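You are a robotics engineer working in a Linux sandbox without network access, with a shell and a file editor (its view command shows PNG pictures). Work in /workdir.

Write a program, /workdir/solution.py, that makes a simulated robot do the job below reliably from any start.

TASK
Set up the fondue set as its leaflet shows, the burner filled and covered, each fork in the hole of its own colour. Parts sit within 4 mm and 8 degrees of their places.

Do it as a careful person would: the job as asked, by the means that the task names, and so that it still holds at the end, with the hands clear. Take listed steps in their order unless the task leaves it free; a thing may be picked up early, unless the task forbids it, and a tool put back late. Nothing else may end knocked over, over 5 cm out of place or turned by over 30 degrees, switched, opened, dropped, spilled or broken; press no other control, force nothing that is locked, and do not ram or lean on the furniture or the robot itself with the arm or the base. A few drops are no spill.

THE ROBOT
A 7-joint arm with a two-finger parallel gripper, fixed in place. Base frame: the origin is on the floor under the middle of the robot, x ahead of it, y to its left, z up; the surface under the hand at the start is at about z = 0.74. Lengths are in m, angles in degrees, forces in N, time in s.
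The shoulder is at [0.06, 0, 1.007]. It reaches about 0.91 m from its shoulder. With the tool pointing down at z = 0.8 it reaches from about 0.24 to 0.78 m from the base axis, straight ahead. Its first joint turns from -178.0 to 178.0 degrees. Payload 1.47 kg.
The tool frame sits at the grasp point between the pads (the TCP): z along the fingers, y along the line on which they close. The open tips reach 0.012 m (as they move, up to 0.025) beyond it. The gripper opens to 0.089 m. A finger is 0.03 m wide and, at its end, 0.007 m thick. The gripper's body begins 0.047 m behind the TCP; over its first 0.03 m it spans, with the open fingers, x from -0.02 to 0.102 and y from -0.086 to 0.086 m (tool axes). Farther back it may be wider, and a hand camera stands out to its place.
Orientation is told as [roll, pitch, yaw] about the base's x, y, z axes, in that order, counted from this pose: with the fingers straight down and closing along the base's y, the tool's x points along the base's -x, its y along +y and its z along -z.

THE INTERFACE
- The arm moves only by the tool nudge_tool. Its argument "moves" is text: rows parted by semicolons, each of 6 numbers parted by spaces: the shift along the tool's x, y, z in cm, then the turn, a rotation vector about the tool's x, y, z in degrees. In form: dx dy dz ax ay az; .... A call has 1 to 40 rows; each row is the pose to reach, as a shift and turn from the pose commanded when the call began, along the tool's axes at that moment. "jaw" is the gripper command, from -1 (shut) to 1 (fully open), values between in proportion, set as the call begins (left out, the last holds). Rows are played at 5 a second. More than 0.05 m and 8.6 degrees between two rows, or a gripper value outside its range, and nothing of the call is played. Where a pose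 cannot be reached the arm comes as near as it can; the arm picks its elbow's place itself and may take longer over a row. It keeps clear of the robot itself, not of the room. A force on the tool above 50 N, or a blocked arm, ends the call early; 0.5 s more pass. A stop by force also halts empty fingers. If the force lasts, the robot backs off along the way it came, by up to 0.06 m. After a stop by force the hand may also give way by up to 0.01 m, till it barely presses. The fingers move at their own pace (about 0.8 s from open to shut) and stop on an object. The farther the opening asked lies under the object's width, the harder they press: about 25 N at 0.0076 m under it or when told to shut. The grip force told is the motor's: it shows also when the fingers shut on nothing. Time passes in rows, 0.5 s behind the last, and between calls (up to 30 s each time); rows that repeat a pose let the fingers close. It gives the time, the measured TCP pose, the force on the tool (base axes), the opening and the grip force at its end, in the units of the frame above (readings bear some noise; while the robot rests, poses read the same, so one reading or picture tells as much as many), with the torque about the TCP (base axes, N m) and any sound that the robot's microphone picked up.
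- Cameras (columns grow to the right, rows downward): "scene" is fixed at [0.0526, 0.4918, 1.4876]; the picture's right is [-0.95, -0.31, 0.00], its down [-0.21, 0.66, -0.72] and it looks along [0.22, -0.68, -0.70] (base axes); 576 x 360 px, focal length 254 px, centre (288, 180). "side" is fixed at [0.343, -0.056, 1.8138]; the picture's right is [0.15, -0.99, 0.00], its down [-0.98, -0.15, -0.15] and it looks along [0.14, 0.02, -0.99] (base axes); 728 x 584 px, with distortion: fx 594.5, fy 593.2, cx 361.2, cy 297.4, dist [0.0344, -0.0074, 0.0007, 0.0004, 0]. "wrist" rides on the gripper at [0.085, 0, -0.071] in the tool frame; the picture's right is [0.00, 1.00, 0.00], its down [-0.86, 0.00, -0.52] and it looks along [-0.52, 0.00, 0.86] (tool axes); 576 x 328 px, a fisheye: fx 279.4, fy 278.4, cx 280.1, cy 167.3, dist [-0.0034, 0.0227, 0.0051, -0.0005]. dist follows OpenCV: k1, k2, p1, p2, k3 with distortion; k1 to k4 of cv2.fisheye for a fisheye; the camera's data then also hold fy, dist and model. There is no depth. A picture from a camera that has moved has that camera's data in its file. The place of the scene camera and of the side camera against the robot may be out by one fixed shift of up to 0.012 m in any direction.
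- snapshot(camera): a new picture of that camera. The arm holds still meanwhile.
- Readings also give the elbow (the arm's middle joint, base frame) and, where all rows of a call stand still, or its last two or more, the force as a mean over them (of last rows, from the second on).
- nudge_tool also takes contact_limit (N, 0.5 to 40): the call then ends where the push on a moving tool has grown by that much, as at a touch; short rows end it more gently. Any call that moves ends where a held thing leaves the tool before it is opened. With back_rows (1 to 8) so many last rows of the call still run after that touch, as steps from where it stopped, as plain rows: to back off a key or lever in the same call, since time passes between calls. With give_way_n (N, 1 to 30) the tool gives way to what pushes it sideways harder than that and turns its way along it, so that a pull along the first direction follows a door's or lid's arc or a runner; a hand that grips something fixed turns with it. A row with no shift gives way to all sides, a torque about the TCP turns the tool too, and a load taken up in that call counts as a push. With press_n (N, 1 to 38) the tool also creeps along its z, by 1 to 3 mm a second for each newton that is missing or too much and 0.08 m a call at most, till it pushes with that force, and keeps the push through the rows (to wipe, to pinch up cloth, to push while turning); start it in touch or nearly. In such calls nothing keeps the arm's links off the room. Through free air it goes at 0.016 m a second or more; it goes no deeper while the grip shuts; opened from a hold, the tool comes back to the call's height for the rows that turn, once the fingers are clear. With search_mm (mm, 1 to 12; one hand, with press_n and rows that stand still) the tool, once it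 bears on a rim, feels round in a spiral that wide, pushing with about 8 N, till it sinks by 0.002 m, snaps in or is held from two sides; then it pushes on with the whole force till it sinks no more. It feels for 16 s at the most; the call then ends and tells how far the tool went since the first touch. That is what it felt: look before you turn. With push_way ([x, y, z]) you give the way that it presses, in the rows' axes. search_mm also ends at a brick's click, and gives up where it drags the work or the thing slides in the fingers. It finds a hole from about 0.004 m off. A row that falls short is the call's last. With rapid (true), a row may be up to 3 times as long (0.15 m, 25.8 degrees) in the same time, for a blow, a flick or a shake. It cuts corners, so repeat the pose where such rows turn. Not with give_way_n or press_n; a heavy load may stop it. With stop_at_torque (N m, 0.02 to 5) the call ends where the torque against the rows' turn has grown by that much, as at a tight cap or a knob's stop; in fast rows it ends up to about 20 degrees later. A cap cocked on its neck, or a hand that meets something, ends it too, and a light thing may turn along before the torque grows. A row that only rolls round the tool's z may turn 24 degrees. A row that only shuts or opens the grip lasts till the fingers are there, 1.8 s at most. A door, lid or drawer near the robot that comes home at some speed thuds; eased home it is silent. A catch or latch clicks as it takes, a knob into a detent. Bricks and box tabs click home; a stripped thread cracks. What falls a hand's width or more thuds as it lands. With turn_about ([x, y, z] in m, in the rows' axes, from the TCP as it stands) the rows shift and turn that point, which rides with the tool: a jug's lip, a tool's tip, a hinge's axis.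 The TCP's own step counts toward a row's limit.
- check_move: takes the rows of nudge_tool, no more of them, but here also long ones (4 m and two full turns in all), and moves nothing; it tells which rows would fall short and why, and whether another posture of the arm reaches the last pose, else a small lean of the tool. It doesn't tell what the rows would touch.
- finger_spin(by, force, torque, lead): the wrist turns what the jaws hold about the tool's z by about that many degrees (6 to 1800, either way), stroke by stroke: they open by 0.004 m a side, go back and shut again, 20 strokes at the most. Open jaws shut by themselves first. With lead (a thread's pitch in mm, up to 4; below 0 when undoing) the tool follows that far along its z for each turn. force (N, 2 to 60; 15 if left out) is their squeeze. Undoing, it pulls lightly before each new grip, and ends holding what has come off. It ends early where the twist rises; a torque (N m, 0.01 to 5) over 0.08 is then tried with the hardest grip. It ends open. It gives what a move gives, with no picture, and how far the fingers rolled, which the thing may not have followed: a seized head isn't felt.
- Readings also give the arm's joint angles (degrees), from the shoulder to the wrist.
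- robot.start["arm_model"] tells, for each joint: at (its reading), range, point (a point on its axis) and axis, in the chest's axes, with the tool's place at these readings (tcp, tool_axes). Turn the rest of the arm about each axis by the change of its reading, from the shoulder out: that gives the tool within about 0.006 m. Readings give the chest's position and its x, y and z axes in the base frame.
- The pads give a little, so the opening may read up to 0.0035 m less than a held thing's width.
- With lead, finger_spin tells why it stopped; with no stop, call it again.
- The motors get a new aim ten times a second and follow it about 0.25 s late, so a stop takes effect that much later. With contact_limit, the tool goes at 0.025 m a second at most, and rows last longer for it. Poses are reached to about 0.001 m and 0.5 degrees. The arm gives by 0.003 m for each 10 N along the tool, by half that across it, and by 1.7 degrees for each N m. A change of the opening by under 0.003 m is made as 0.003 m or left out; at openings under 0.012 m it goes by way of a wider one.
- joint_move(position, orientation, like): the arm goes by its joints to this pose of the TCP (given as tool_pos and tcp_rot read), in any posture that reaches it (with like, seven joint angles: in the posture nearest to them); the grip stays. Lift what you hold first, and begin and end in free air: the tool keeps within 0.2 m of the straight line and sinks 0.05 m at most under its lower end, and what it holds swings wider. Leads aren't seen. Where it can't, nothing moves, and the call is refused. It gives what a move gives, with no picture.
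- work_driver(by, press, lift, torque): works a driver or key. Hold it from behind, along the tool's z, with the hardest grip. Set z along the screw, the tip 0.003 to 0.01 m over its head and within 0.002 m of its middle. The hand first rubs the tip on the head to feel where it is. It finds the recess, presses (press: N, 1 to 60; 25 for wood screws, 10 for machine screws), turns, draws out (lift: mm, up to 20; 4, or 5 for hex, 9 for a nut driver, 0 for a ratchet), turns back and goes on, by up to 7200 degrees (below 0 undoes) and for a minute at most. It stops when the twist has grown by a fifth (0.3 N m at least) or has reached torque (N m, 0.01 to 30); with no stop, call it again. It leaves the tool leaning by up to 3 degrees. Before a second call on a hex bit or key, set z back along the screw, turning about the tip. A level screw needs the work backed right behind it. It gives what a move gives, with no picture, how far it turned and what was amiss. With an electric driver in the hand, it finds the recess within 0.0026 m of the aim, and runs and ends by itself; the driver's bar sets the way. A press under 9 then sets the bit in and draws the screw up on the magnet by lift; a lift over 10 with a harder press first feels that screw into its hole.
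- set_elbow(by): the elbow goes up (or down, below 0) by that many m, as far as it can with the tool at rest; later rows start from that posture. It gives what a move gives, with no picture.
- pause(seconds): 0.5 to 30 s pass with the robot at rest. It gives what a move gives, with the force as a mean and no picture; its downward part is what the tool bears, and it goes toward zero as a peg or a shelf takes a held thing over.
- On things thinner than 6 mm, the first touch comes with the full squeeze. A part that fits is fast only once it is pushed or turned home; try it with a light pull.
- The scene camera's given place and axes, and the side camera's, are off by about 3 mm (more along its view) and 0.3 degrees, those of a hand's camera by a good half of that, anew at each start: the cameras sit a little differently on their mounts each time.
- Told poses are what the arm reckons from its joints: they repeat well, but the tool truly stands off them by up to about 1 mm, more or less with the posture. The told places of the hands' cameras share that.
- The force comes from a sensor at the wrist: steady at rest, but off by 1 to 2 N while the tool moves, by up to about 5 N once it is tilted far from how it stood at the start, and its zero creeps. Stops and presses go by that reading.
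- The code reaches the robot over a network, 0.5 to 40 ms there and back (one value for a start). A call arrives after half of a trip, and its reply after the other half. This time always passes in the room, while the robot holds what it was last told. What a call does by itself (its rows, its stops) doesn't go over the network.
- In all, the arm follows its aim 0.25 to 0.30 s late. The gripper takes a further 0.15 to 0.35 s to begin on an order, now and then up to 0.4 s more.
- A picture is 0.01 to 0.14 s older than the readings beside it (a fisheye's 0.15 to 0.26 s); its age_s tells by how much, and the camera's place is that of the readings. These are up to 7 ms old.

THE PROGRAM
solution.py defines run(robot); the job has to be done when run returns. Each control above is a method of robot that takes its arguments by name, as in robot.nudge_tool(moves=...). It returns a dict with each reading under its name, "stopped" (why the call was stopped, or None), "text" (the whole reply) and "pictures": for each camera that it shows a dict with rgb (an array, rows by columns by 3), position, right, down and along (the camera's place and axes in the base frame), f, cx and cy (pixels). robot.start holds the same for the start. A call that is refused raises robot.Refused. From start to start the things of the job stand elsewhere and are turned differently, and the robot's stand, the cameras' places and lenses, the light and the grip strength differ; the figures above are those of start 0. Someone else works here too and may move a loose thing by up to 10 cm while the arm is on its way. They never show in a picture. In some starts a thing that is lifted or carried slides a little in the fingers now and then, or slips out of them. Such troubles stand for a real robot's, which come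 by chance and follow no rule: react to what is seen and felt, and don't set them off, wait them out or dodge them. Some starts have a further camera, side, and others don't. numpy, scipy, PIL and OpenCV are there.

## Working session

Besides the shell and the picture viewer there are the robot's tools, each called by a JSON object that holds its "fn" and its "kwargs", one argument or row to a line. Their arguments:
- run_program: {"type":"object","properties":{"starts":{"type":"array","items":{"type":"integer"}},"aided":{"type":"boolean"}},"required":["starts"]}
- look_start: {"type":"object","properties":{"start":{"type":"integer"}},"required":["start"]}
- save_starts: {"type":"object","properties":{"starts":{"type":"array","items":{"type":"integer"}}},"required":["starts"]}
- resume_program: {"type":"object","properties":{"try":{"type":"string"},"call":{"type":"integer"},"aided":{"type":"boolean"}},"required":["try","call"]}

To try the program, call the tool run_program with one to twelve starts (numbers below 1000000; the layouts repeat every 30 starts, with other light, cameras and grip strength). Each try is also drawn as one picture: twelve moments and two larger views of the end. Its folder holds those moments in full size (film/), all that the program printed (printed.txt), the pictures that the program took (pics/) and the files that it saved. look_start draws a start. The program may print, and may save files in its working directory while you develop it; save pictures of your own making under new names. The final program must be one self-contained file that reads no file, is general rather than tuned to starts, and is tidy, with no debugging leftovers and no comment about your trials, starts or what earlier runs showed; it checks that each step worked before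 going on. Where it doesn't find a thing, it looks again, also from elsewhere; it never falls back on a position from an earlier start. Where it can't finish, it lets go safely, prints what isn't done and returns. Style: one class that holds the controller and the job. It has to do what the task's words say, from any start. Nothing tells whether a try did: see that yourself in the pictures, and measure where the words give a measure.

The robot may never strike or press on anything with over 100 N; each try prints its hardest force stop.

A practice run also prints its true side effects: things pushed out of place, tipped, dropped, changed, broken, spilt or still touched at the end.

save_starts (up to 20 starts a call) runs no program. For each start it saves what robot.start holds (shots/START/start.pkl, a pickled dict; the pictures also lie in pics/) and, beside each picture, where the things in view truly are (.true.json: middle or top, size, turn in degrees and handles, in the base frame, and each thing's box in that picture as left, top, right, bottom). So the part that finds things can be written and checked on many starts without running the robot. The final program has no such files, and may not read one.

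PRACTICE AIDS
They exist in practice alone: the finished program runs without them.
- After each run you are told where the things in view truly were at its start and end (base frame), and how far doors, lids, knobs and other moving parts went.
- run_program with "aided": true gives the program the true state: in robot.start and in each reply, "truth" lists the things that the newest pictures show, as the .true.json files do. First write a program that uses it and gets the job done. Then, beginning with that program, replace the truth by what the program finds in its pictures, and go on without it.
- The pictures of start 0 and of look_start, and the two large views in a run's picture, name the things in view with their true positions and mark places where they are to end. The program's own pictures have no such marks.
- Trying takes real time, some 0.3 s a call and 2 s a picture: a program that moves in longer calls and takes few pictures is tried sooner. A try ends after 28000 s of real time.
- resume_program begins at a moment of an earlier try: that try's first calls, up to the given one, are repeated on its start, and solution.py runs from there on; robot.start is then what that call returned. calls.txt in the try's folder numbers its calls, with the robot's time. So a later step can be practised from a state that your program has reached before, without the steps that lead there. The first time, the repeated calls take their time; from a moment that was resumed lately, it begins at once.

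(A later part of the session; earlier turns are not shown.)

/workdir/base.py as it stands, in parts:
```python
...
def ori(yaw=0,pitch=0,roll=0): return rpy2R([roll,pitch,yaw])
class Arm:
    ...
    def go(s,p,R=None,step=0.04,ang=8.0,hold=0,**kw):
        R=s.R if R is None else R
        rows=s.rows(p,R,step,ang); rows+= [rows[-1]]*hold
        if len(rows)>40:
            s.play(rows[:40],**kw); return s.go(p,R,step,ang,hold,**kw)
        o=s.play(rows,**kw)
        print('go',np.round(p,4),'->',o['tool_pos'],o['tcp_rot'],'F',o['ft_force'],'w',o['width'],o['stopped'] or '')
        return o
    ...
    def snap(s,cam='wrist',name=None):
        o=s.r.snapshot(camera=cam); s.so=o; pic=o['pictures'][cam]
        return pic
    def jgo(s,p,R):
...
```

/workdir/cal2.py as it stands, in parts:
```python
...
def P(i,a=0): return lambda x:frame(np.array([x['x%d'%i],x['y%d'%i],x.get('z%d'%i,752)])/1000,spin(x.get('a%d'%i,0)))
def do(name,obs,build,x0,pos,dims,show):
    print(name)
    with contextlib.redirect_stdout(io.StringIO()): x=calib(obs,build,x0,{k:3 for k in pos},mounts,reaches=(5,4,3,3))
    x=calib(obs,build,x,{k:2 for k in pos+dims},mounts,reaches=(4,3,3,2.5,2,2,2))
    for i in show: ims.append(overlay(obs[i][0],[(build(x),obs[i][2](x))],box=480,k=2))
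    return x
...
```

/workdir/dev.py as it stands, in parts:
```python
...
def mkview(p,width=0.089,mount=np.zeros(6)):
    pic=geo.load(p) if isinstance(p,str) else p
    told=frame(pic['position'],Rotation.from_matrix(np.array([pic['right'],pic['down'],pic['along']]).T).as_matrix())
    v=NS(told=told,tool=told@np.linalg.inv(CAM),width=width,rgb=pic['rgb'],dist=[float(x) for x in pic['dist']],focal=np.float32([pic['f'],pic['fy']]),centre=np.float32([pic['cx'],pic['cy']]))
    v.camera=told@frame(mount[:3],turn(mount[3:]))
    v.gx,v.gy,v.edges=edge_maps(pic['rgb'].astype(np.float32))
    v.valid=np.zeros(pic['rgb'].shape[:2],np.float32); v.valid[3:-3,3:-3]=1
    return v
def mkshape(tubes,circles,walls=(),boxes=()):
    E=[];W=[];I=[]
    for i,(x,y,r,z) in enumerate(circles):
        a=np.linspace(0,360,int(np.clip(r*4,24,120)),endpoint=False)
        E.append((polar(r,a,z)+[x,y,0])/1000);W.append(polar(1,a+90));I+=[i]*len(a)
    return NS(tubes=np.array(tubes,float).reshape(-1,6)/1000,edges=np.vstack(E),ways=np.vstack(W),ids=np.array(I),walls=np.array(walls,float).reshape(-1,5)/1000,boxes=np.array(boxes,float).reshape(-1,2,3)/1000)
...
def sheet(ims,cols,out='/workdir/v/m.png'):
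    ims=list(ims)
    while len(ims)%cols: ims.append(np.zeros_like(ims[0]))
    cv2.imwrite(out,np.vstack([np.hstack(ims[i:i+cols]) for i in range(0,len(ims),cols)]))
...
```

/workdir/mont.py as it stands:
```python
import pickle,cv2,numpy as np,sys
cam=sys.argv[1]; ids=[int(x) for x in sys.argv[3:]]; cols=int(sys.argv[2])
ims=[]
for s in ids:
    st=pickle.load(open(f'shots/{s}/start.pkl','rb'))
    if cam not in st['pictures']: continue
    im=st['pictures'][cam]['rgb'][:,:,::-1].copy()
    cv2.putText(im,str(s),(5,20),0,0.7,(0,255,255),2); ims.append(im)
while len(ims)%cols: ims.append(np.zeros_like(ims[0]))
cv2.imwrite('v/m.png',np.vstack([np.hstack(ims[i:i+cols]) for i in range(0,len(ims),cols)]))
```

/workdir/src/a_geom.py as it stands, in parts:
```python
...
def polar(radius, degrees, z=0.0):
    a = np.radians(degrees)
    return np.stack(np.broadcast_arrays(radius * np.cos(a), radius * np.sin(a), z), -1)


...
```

View /workdir/v/m.png

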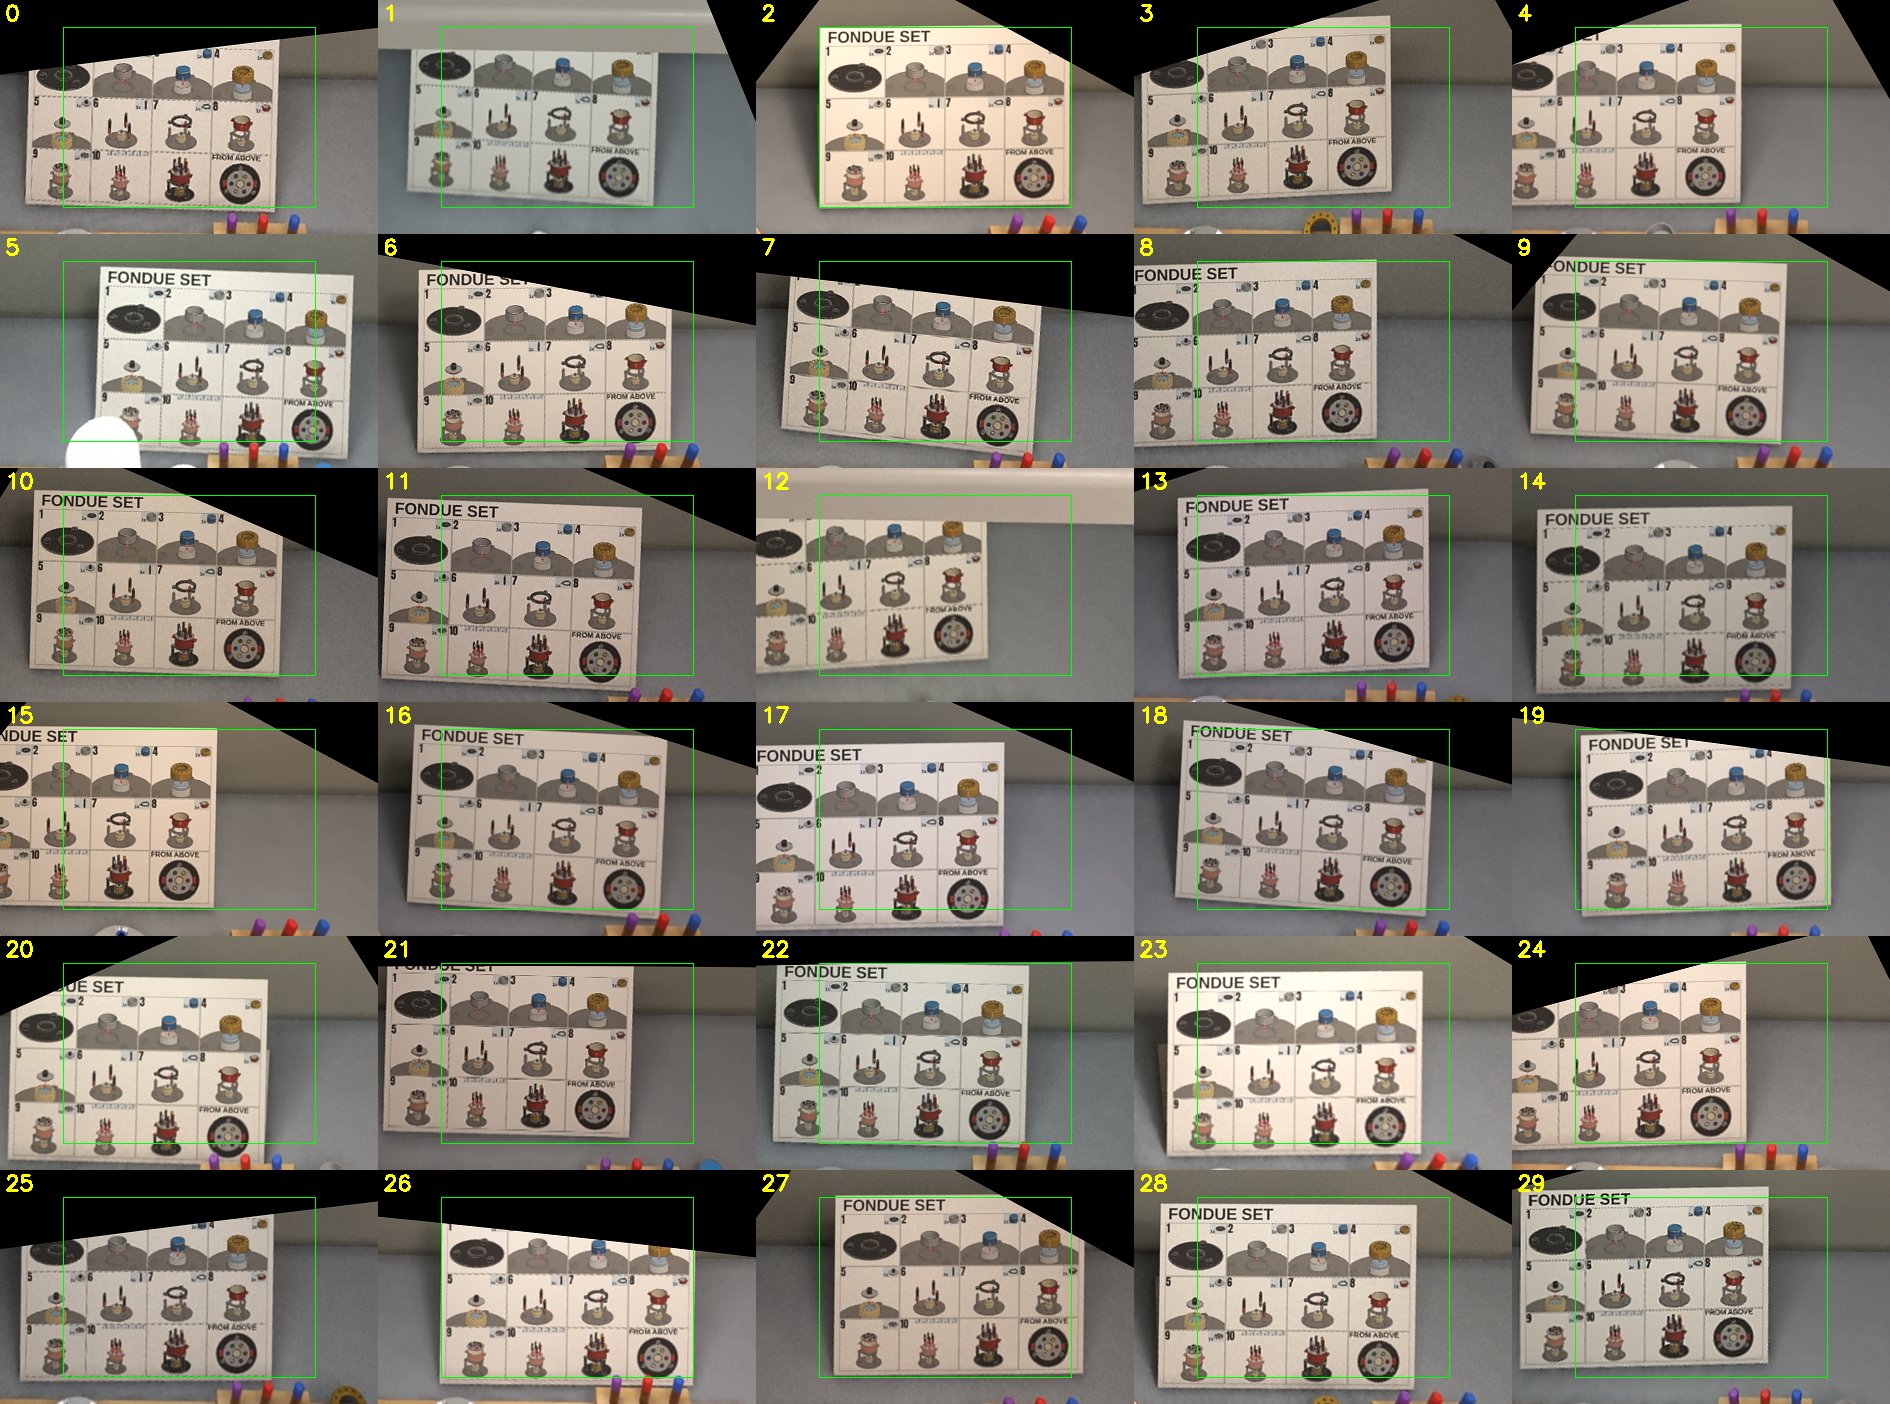

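```bash
cd /workdir && python mont.py scene 2 1 12 5 18 && cp v/m.png v/m1.png && python mont.py side 2 1 12 && cp v/m.png v/m2.png; python - <<'E'
import cv2,numpy as np
a=cv2.imread('/workdir/v/m1.png');b=cv2.imread('/workdir/v/m2.png');b=cv2.resize(b,(a.shape[1],int(b.shape[0]*a.shape[1]/b.shape[1])))
cv2.imwrite('/workdir/v/m.png',np.vstack([a,b]))
E
```

```text
(no output)
```

View /workdir/v/m.png

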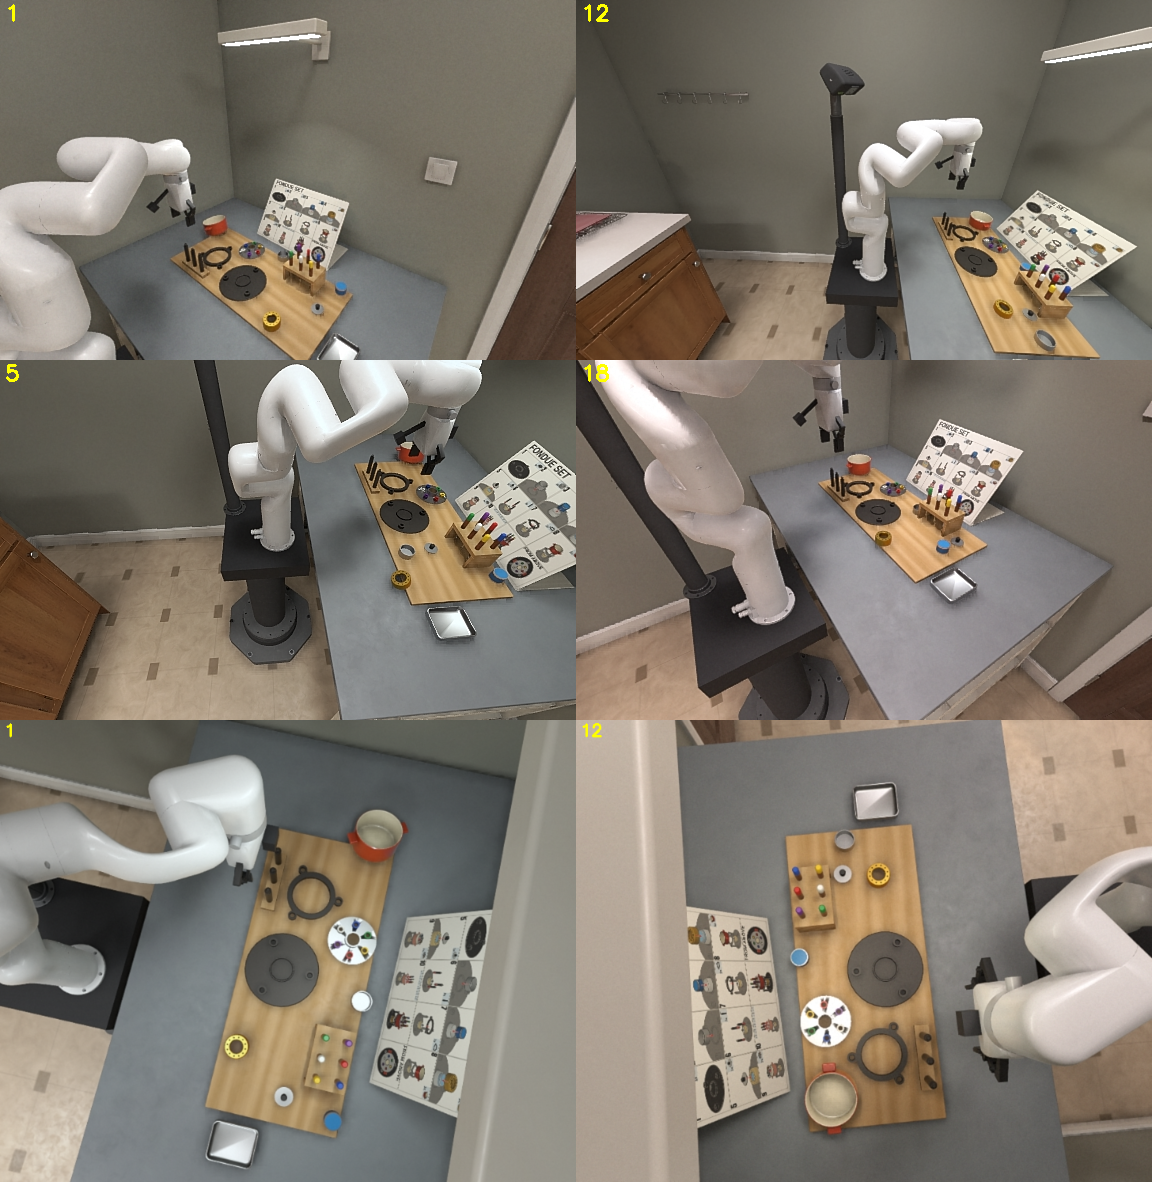

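```bash
cd /workdir && ls runs/009_start10/pics | grep wrist.png | awk -F_ '$1>268{printf "%s ",$1}'; echo; ls runs/010_start10/pics | grep wrist.png | awk -F_ '{printf "%s ",$1}'; echo; python - <<'E'
import cv2,numpy as np
fs=['runs/007_start2/pics/%03d_wrist.png'%i for i in (19,24,29,34)]+['runs/009_start10/pics/%03d_wrist.png'%i for i in (272,303)]
ims=[cv2.resize(cv2.imread(f),None,fx=1.6,fy=1.6,interpolation=cv2.INTER_CUBIC) for f in fs]
cv2.imwrite('v/m.png',np.vstack([np.hstack(ims[i:i+2]) for i in (0,2,4)]))
E
```

```text
272 275 278 281 284 287 290 293 296 299 303 305 310 312 315 318 321 323 326 329 
302 305 308 312 314 317 320 323 326 329 332 336 339 342 344 348 351 354 357 360 363 367 369 373 375 378 382 385 387 389 392 397 400 404 406 409 412 414 416 419 422 426 429 433 435 438 441 444 446 448 451 454 456 459 461 464 468 471 474 476 479 483 486 491 493 496 499 502 505 507 510 
```

View /workdir/v/m.png

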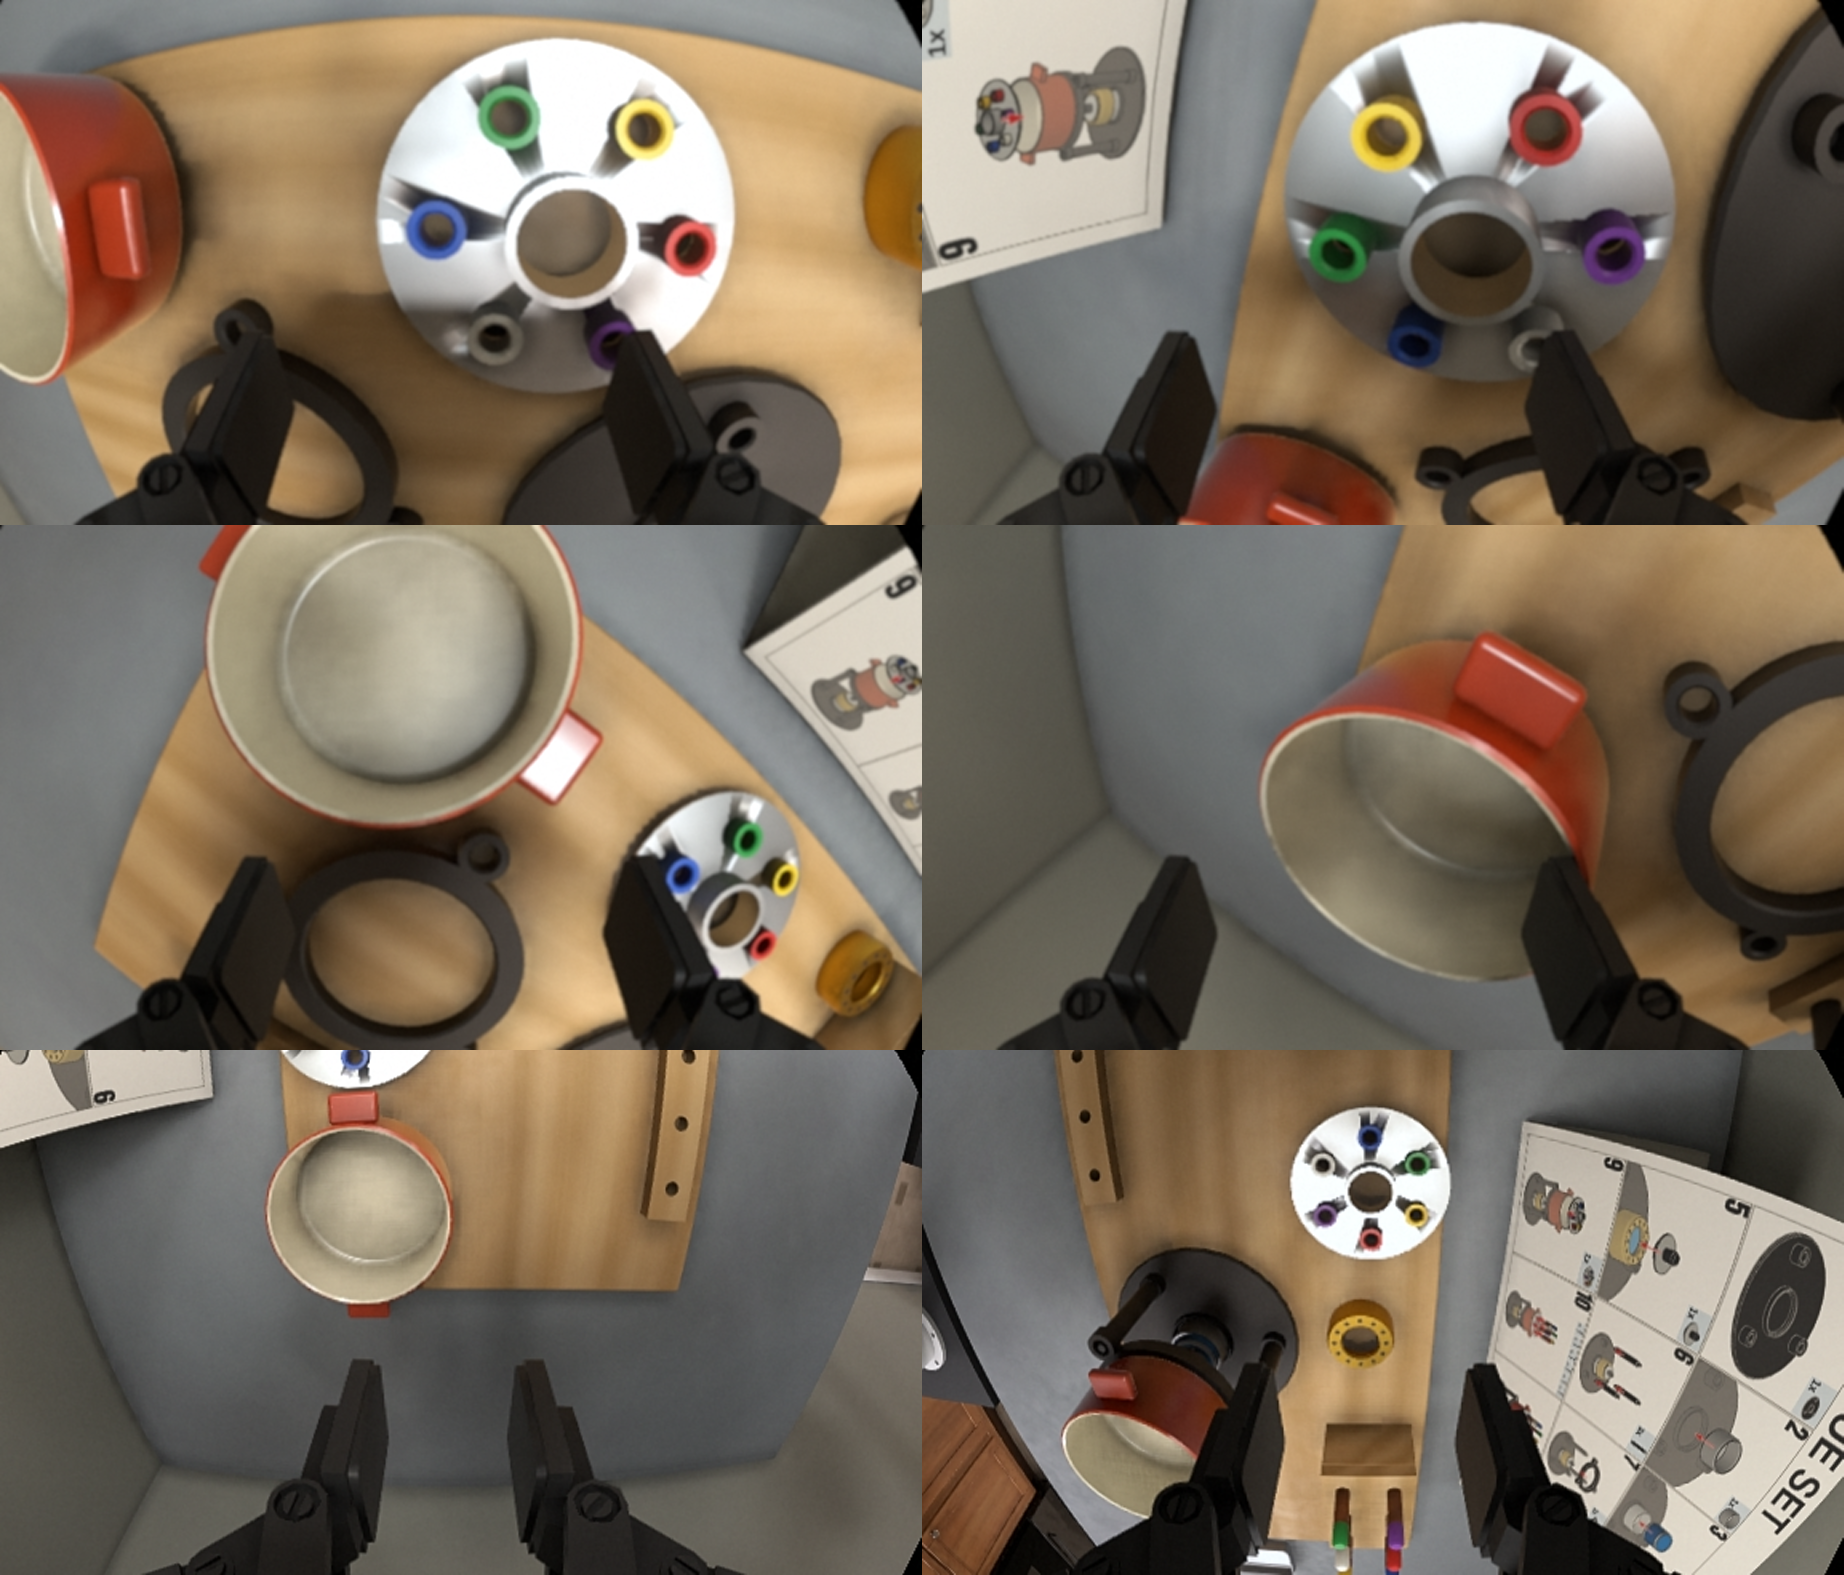

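```bash
cd /workdir && cat > cal3.py <<'E'
from cal2 import *
def addlines(sh,lines):
    for i,(p,q) in enumerate(lines):
        p,q=np.array(p,float)/1000,np.array(q,float)/1000; t=np.linspace(0.15,0.85,12)[:,None]
        sh.edges=np.vstack([sh.edges,p+t*(q-p)]); sh.ways=np.vstack([sh.ways,np.tile((q-p)/np.linalg.norm(q-p),(12,1))]); sh.ids=np.r_[sh.ids,[20+i%4]*12]
    return sh
def pot(x):
    hw,hl,h0,h1=x['hw'],x['hl'],x['h0'],x['h1']
    sh=mkshape([(0,0,x['ri'],x['ro'],x['b'],x['h']),(0,0,0,x['ro'],x['b'],x['f'])],[(0,0,x['ro'],x['h2']),(0,0,x['rc'],x['h']),(0,0,x['ri'],x['h3']),(0,0,x['ro'],x['b']),(0,0,x['ri']-1,x['f'])],boxes=[[(-hw,55,h0),(hw,hl,h1)],[(-hw,-hl,h0),(hw,-55,h1)]])
    L=[]
    for s in (1,-1):
        for z in (h0,h1): L+=[((-hw,s*hl,z),(hw,s*hl,z)),((hw,s*57,z),(hw,s*hl,z)),((-hw,s*57,z),(-hw,s*hl,z)),((-hw,s*hl,z),(hw,s*hl,z))]
    return addlines(sh,L)
obs=[(mkview(a2%i),2,P(1)) for i in (29,34,19,39)]+[(mkview(b%i,w),10,P(0)) for i,w in [(272,.035),(275,.035),(244,.035)]]
x=do('pot',obs,pot,dict(ri=53,ro=57,rc=55.5,b=7,h=67,h2=66,h3=66,f=11,hw=15,hl=75.5,h0=51,h1=57,x0=702,y0=288,x1=702,y1=438,a0=0,a1=0),['x0','y0','x1','y1','a0','a1'],['ri','ro','rc','h','b','f','hw','hl','h0','h1','h2','h3'],[0,1,2,4])
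def fr(x):
    S=[polar(x['bc'],30+60*k)[:2] for k in range(6)]
    sh=mkshape([(0,0,x['hi'],x['R'],x['d0'],x['d1']),(0,0,x['hi'],x['ho'],x['d1'],x['h'])]+[(*s,x['ti'],x['to'],x['d1'],x['th']) for s in S],[(0,0,x['R'],x['d1']),(0,0,x['R'],x['d0']),(0,0,x['hi'],x['h']),(0,0,x['ho'],x['h']),(0,0,x['hi'],x['d0'])]+[(*s,r,x['th']) for s in S for r in (x['ti'],x['to'])])
    sh.ids=np.where(sh.ids>=5,5+(sh.ids-5)%2,sh.ids); return sh
obs=[(mkview(a2%i),2,P(1)) for i in (19,24,29)]+[(mkview(b%i,w),10,P(0)) for i,w in [(303,.05),(305,.05)]]+[(mkview(c%i,w),10,P(0)) for i,w in [(302,.044),(305,.044)]]
x=do('fr',obs,fr,dict(R=58,d0=7,d1=9,hi=15.5,ho=18.5,h=27,bc=40,ti=5,to=8.5,th=19,x0=706,y0=149,x1=695,y1=241,a0=0,a1=0),['x0','y0','x1','y1','a0','a1'],['R','d1','hi','ho','h','bc','ti','to','th','d0'],[0,1,2,4])
sheet(ims,4)
E
python cal3.py
```

```text
x2=548.72(0.04) y2=10.36(0.04) a2=-0.03(0.04) R=90.94(0.06) h=8.78(0.43) kh=20.75(0.42) ki=5.70(0.04) ko=10.84(0.03) bc=70.10(0.06)
  per circle n/weight/rms: 0:1133/0.57/0.47 1:149/0.77/0.31 2:264/0.40/0.63 3:473/0.39/0.43 4:239/0.58/0.39 5:256/0.47/0.51 6:459/0.37/0.47 7:243/0.54/0.40 8:214/0.58/0.41 9:391/0.40/0.38 10:221/0.58/0.40
[-0.2447  0.2964  2.5371 -2.0313 -1.3548 -1.2312]
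pot
x0=701.86(0.04) y0=287.98(0.06) x1=701.14(0.04) y1=437.39(0.06) a0=-0.59(0.09) a1=-0.05(0.07) ri=54.47(0.06) ro=56.35(0.04) rc=56.29(0.04) h=67.54(0.07) b=7.91(0.22) f=10.29(0.18) hw=14.73(0.07) hl=74.66(0.08) h0=53.82(0.15) h1=56.32(0.12) h2=67.48(0.07) h3=66.57(0.10)
  per circle n/weight/rms: 0:512/0.71/0.35 1:512/0.72/0.34 2:419/0.62/0.37 3:168/0.36/0.55 4:396/0.23/0.65 20:126/0.61/0.37 21:82/0.32/0.50 22:150/0.49/0.38 23:126/0.61/0.37
fr
x0=705.47(0.03) y0=150.08(0.04) x1=694.15(0.03) y1=239.84(0.02) a0=0.66(0.07) a1=-1.13(0.05) R=60.12(0.04) d1=9.27(0.11) hi=15.81(0.03) ho=19.19(0.04) h=27.06(0.07) bc=39.13(0.03) ti=5.19(0.03) to=8.82(0.02) th=20.58(0.06) d0=7.38(0.15)
  per circle n/weight/rms: 0:687/0.74/0.28 1:221/0.75/0.33 2:415/0.80/0.27 3:486/0.48/0.30 4:198/0.54/0.28 5:833/0.56/0.39 6:1217/0.56/0.33
```

View /workdir/v/m.png

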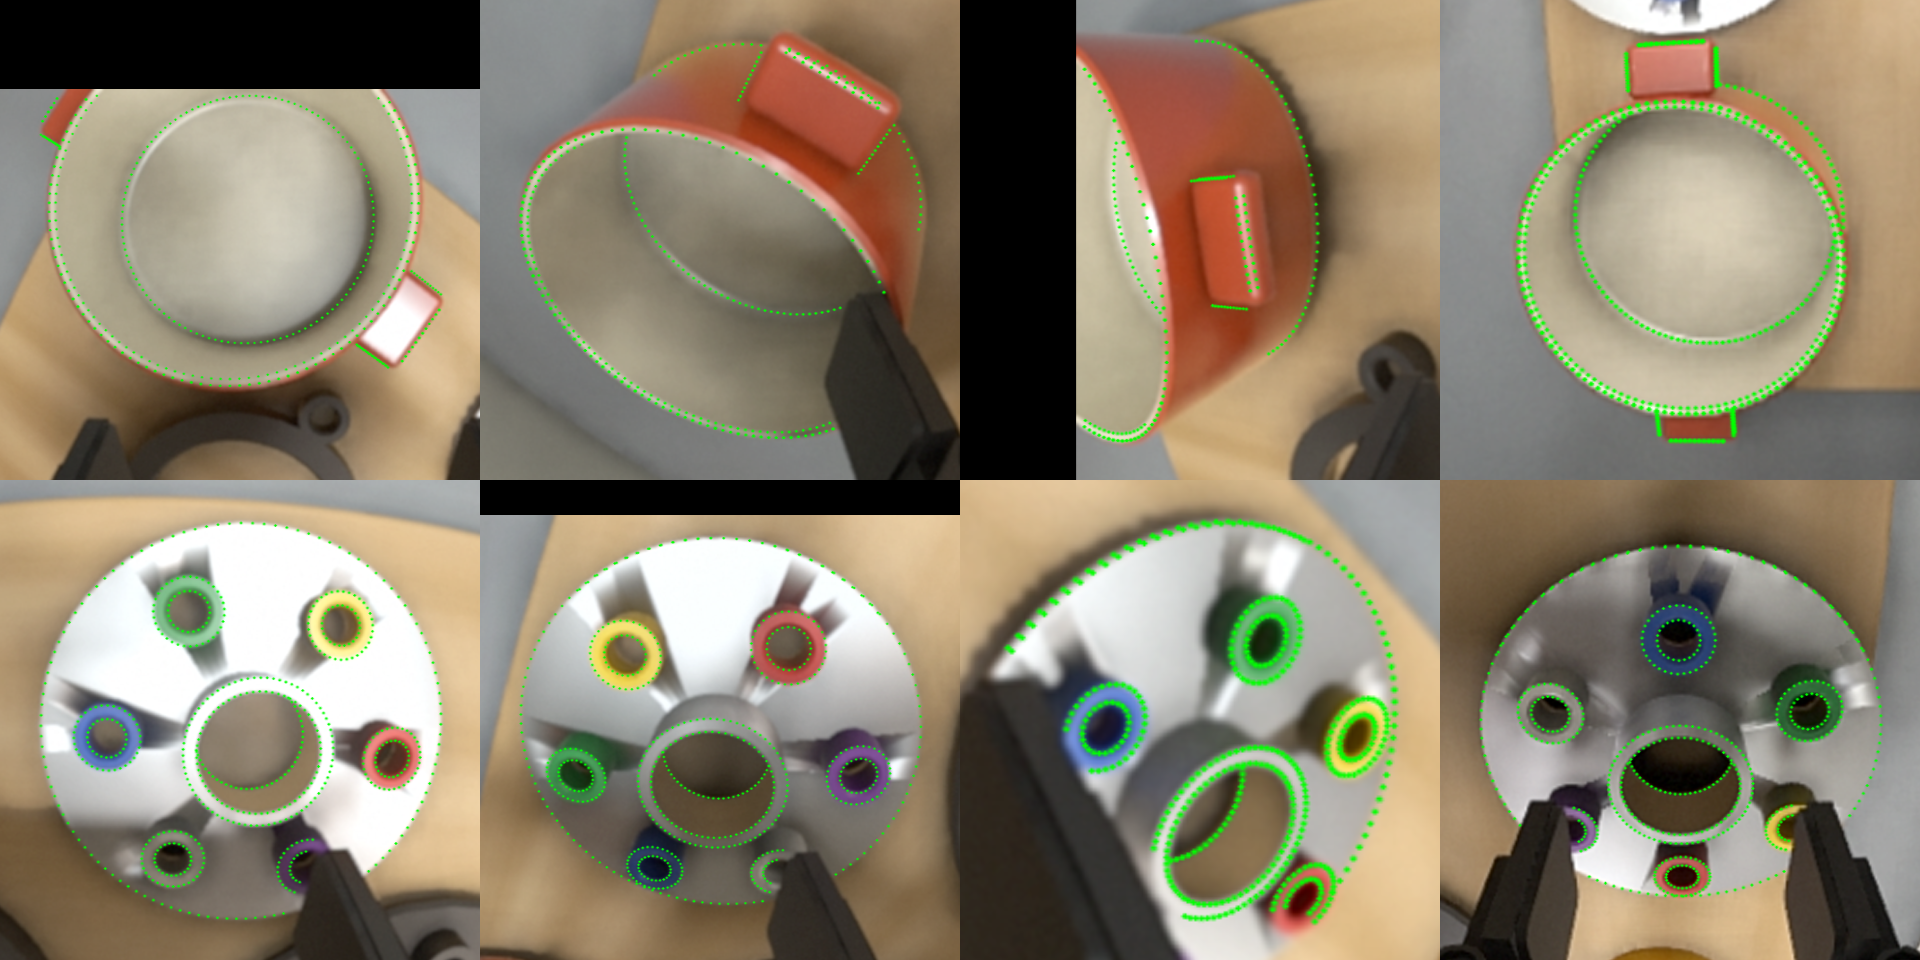

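```bash
cd /workdir && ls runs/010_start10 runs/010_start10/film | head -40; cat runs/010_start10/printed.txt | tail -40 | cut -c1-220; ls runs/010_start10/pics | grep -v wrist.png | head -5; ls runs/010_start10/pics | grep true | tail -2
```

```text
runs/010_start10:
calls.txt
film
film.png
pics
printed.txt
solution.py

runs/010_start10/film:
00_0s.png
01_23s.png
02_48s.png
03_76s.png
04_101s.png
05_129s.png
06_171s.png
07_220s.png
08_279s.png
09_352s.png
10_440s.png
11_541s.png
fork ring grip 0.0367 28.1 [0.0, -0.4, 0.5]
  load [ 0.12  0.01 -1.27] [-0.01  0.01  0.  ] w 0.0367 ([0.707, 0.15, 0.796], [0.782, 0.81], -89.0, 0)
  hover [0.5498 0.0097 0.9711] ([0.55, 0.01, 0.947], [0.933, 0.961], -89.0, 1)
  touch dz [ 0.     -0.0005 -0.0021] [0.1, 0.0, 0.8] True
  end ([0.55, 0.01, 0.929], [0.916, 0.943], -90.0, 0)
red fondue fork grip 0.0143 28.1 [-0.1, -0.4, 0.9]
  load [ 0.03  0.04 -0.61] [ 0.01 -0.03  0.  ] w 0.0143 ([0.73, -0.17, 0.852], [0.786, 0.917], -90.0, 1)
  hover [ 0.5438 -0.0301  1.0773] ([0.55, -0.03, 1.013], [0.947, 1.079], -90.0, 0)
  touch dz [-0.0003  0.0008 -0.0031] [-0.1, 0.2, 0.8] True
  end ([0.55, -0.029, 0.934], [0.869, 1.0], -90.0, 0)
yellow fondue fork grip 0.0143 28.3 [-0.2, -0.3, 0.4]
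  load [-0.19 -0.06 -0.25] [ 0.05 -0.03 -0.01] w 0.0143 ([0.681, -0.214, 0.853], [0.787, 0.918], -90.0, 0)
  hover [ 0.5782 -0.0097  1.0765] ([0.585, -0.009, 1.013], [0.948, 1.079], -90.0, 1)
  touch dz [ 0.0001 -0.0002 -0.0039] [-0.4, -0.1, 0.9] True
  end ([0.585, -0.01, 0.934], [0.869, 1.0], -90.0, 0)
green fondue fork grip 0.0143 27.8 [-0.2, -0.2, 0.3]
  load [ 0.06 -0.12 -0.05] [0.03 0.01 0.01] w 0.0143 ([0.68, -0.125, 0.852], [0.786, 0.917], -90.0, 1)
  hover [0.5782 0.0302 1.0767] ([0.584, 0.03, 1.013], [0.947, 1.078], -90.0, 0)
  touch dz [ 0.0002  0.0002 -0.0034] [-0.6, -0.2, 1.2] True
  end ([0.585, 0.03, 0.934], [0.869, 1.0], -90.0, 0)
blue fondue fork grip 0.0143 27.7 [0.0, -0.1, 0.7]
  load [-0.39 -0.42 -0.44] [ 0.02 -0.07  0.01] w 0.0143 ([0.73, -0.215, 0.852], [0.787, 0.918], -90.0, 1)
  hover [0.5432 0.0499 1.0767] ([0.562, 0.05, 1.015], [0.95, 1.08], -97.0, 17)
  touch dz [-0.0003  0.0002  0.0475] [-0.1, -0.5, 1.4] True
  end ([0.401, 0.134, 0.752], [0.732, 0.772], 74.0, 81)
white fondue fork grip 0.0143 28.0 [-0.3, -0.3, 0.5]
  load [ 0.17  0.55 -0.55] [-0.07  0.02 -0.03] w 0.0143 ([0.68, -0.17, 0.852], [0.786, 0.917], -90.0, 0)
  hover [0.5086 0.0302 1.0765] ([0.516, 0.031, 1.012], [0.947, 1.078], -90.0, 0)
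  touch dz [-0.0001  0.0001 -0.0032] [0.0, -0.1, 1.2] True
  end ([0.516, 0.03, 0.934], [0.869, 1.0], -90.0, 0)
purple fondue fork grip 0.0143 27.9 [-0.1, -0.2, 0.5]
  load [-0.18  0.08 -0.72] [-0.03 -0.04  0.01] w 0.0143 ([0.73, -0.125, 0.851], [0.785, 0.916], -90.0, 0)
  hover [ 0.5092 -0.0095  1.0762] ([0.517, -0.01, 1.012], [0.946, 1.077], -90.0, 1)
  touch dz [ 0.     -0.0001 -0.0028] [-0.2, -0.4, 0.9] True
  end ([0.516, -0.01, 0.934], [0.869, 1.0], -90.0, 0)
302_wrist.json
305_wrist.json
308_wrist.json
312_wrist.json
314_wrist.json
```

```bash
cd /workdir && python - <<'E'
import cv2,numpy as np
fs=['runs/010_start10/pics/%03d_wrist.png'%i for i in (336,339,348,354,357,360,363,451)]
ims=[cv2.resize(cv2.imread(f),None,fx=1.5,fy=1.5,interpolation=cv2.INTER_CUBIC) for f in fs]
cv2.imwrite('v/m.png',np.vstack([np.hstack(ims[i:i+2]) for i in (0,2,4,6)]))
E
```

```text
(no output)
```

View /workdir/v/m.png

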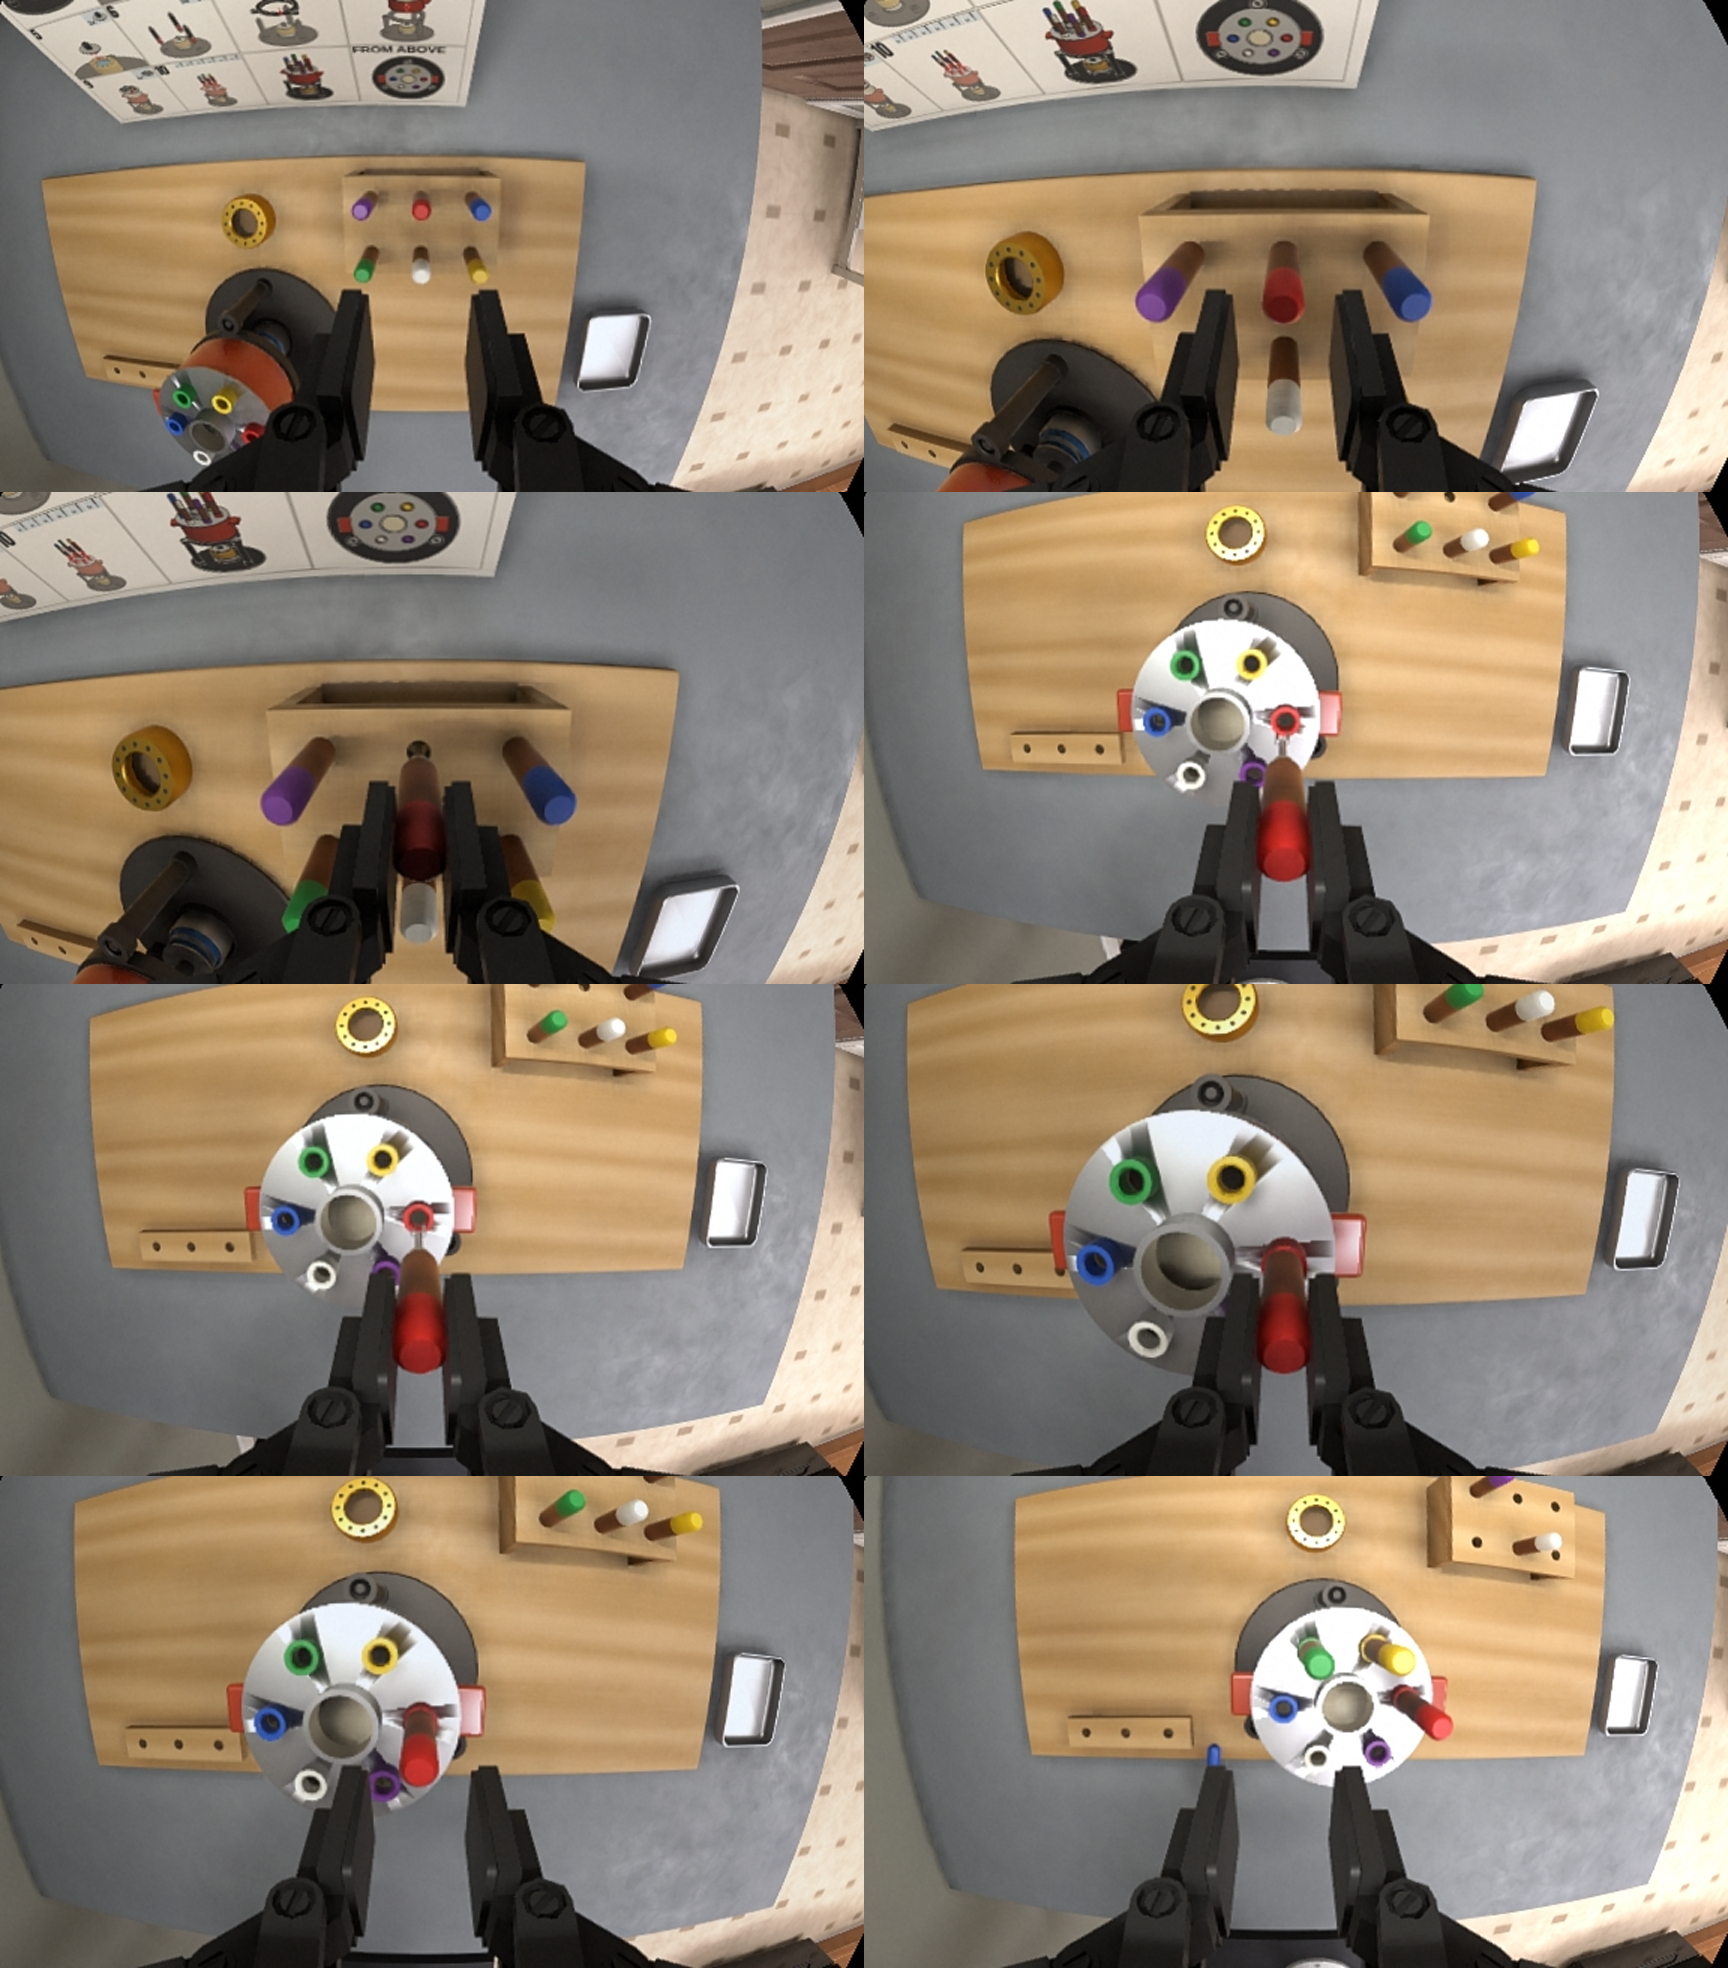

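```bash
cd /workdir && cat > solution.py <<'E'
import sys,io,contextlib,json
sys.path.insert(0,'/workdir')
from base import *
def O(yaw,tilt=0,az=0):
    ax=np.array([np.sin(np.radians(az)),-np.cos(np.radians(az)),0])
    return Rot.from_rotvec(ax*tilt,degrees=True).as_matrix()@ori(yaw)
def run(robot):
    a=Arm(robot); log=[]
    def look(P,d,yaw,tilt=0,az=None,first=False):
        P=np.array(P); az=np.degrees(np.arctan2(P[1],P[0]-0.06)) if az is None else az
        R=O(yaw,tilt,az); q=np.array([0.085,0,-0.071])+d*np.array([-0.36,0,0.933])
        p=P-R@q
        if first: a.jgo(p,R)
        else:
            m=Rot.from_matrix(R@a.R.T).as_rotvec(degrees=True)
            a.go(p,R,hold=2)
        a.go(p,R,hold=1); a.snap(); t=a.so['truth']; t=t if isinstance(t,list) else t['things']
        log.append(dict(truth=t,q=a.o['joint angles'],p=a.o['tool_pos'],want=p.tolist(),width=a.o['width'])); return t
    with contextlib.redirect_stdout(io.StringIO()):
        t=look([0.6,0.06,0.75],0.45,180,20,first=True)
        y0=[x for x in t if x['name']=='red fondue fork'][0]['centre'][1]+0.18
        C=np.array([0.55,y0,0.76])
        look(C,0.30,180,20)
        look(C,0.28,90,0)
        look(C+[0.08,0.27,0],0.32,130,20)
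        look(C+[0.08,0.27,0],0.32,220,20)
        look(C,0.28,270,0)
        look(C,0.28,180,-10)
        look(C+[0.06,-0.18,0],0.32,220,15)
        look(C+[0.06,-0.18,0],0.32,130,15)
    json.dump(log,open('log.json','w'))
    print([ (round(l['q'][2]),round(1000*np.linalg.norm(np.array(l['p'])-l['want']))) for l in log],a.o['t'])
E
```

```text
(no output)
```

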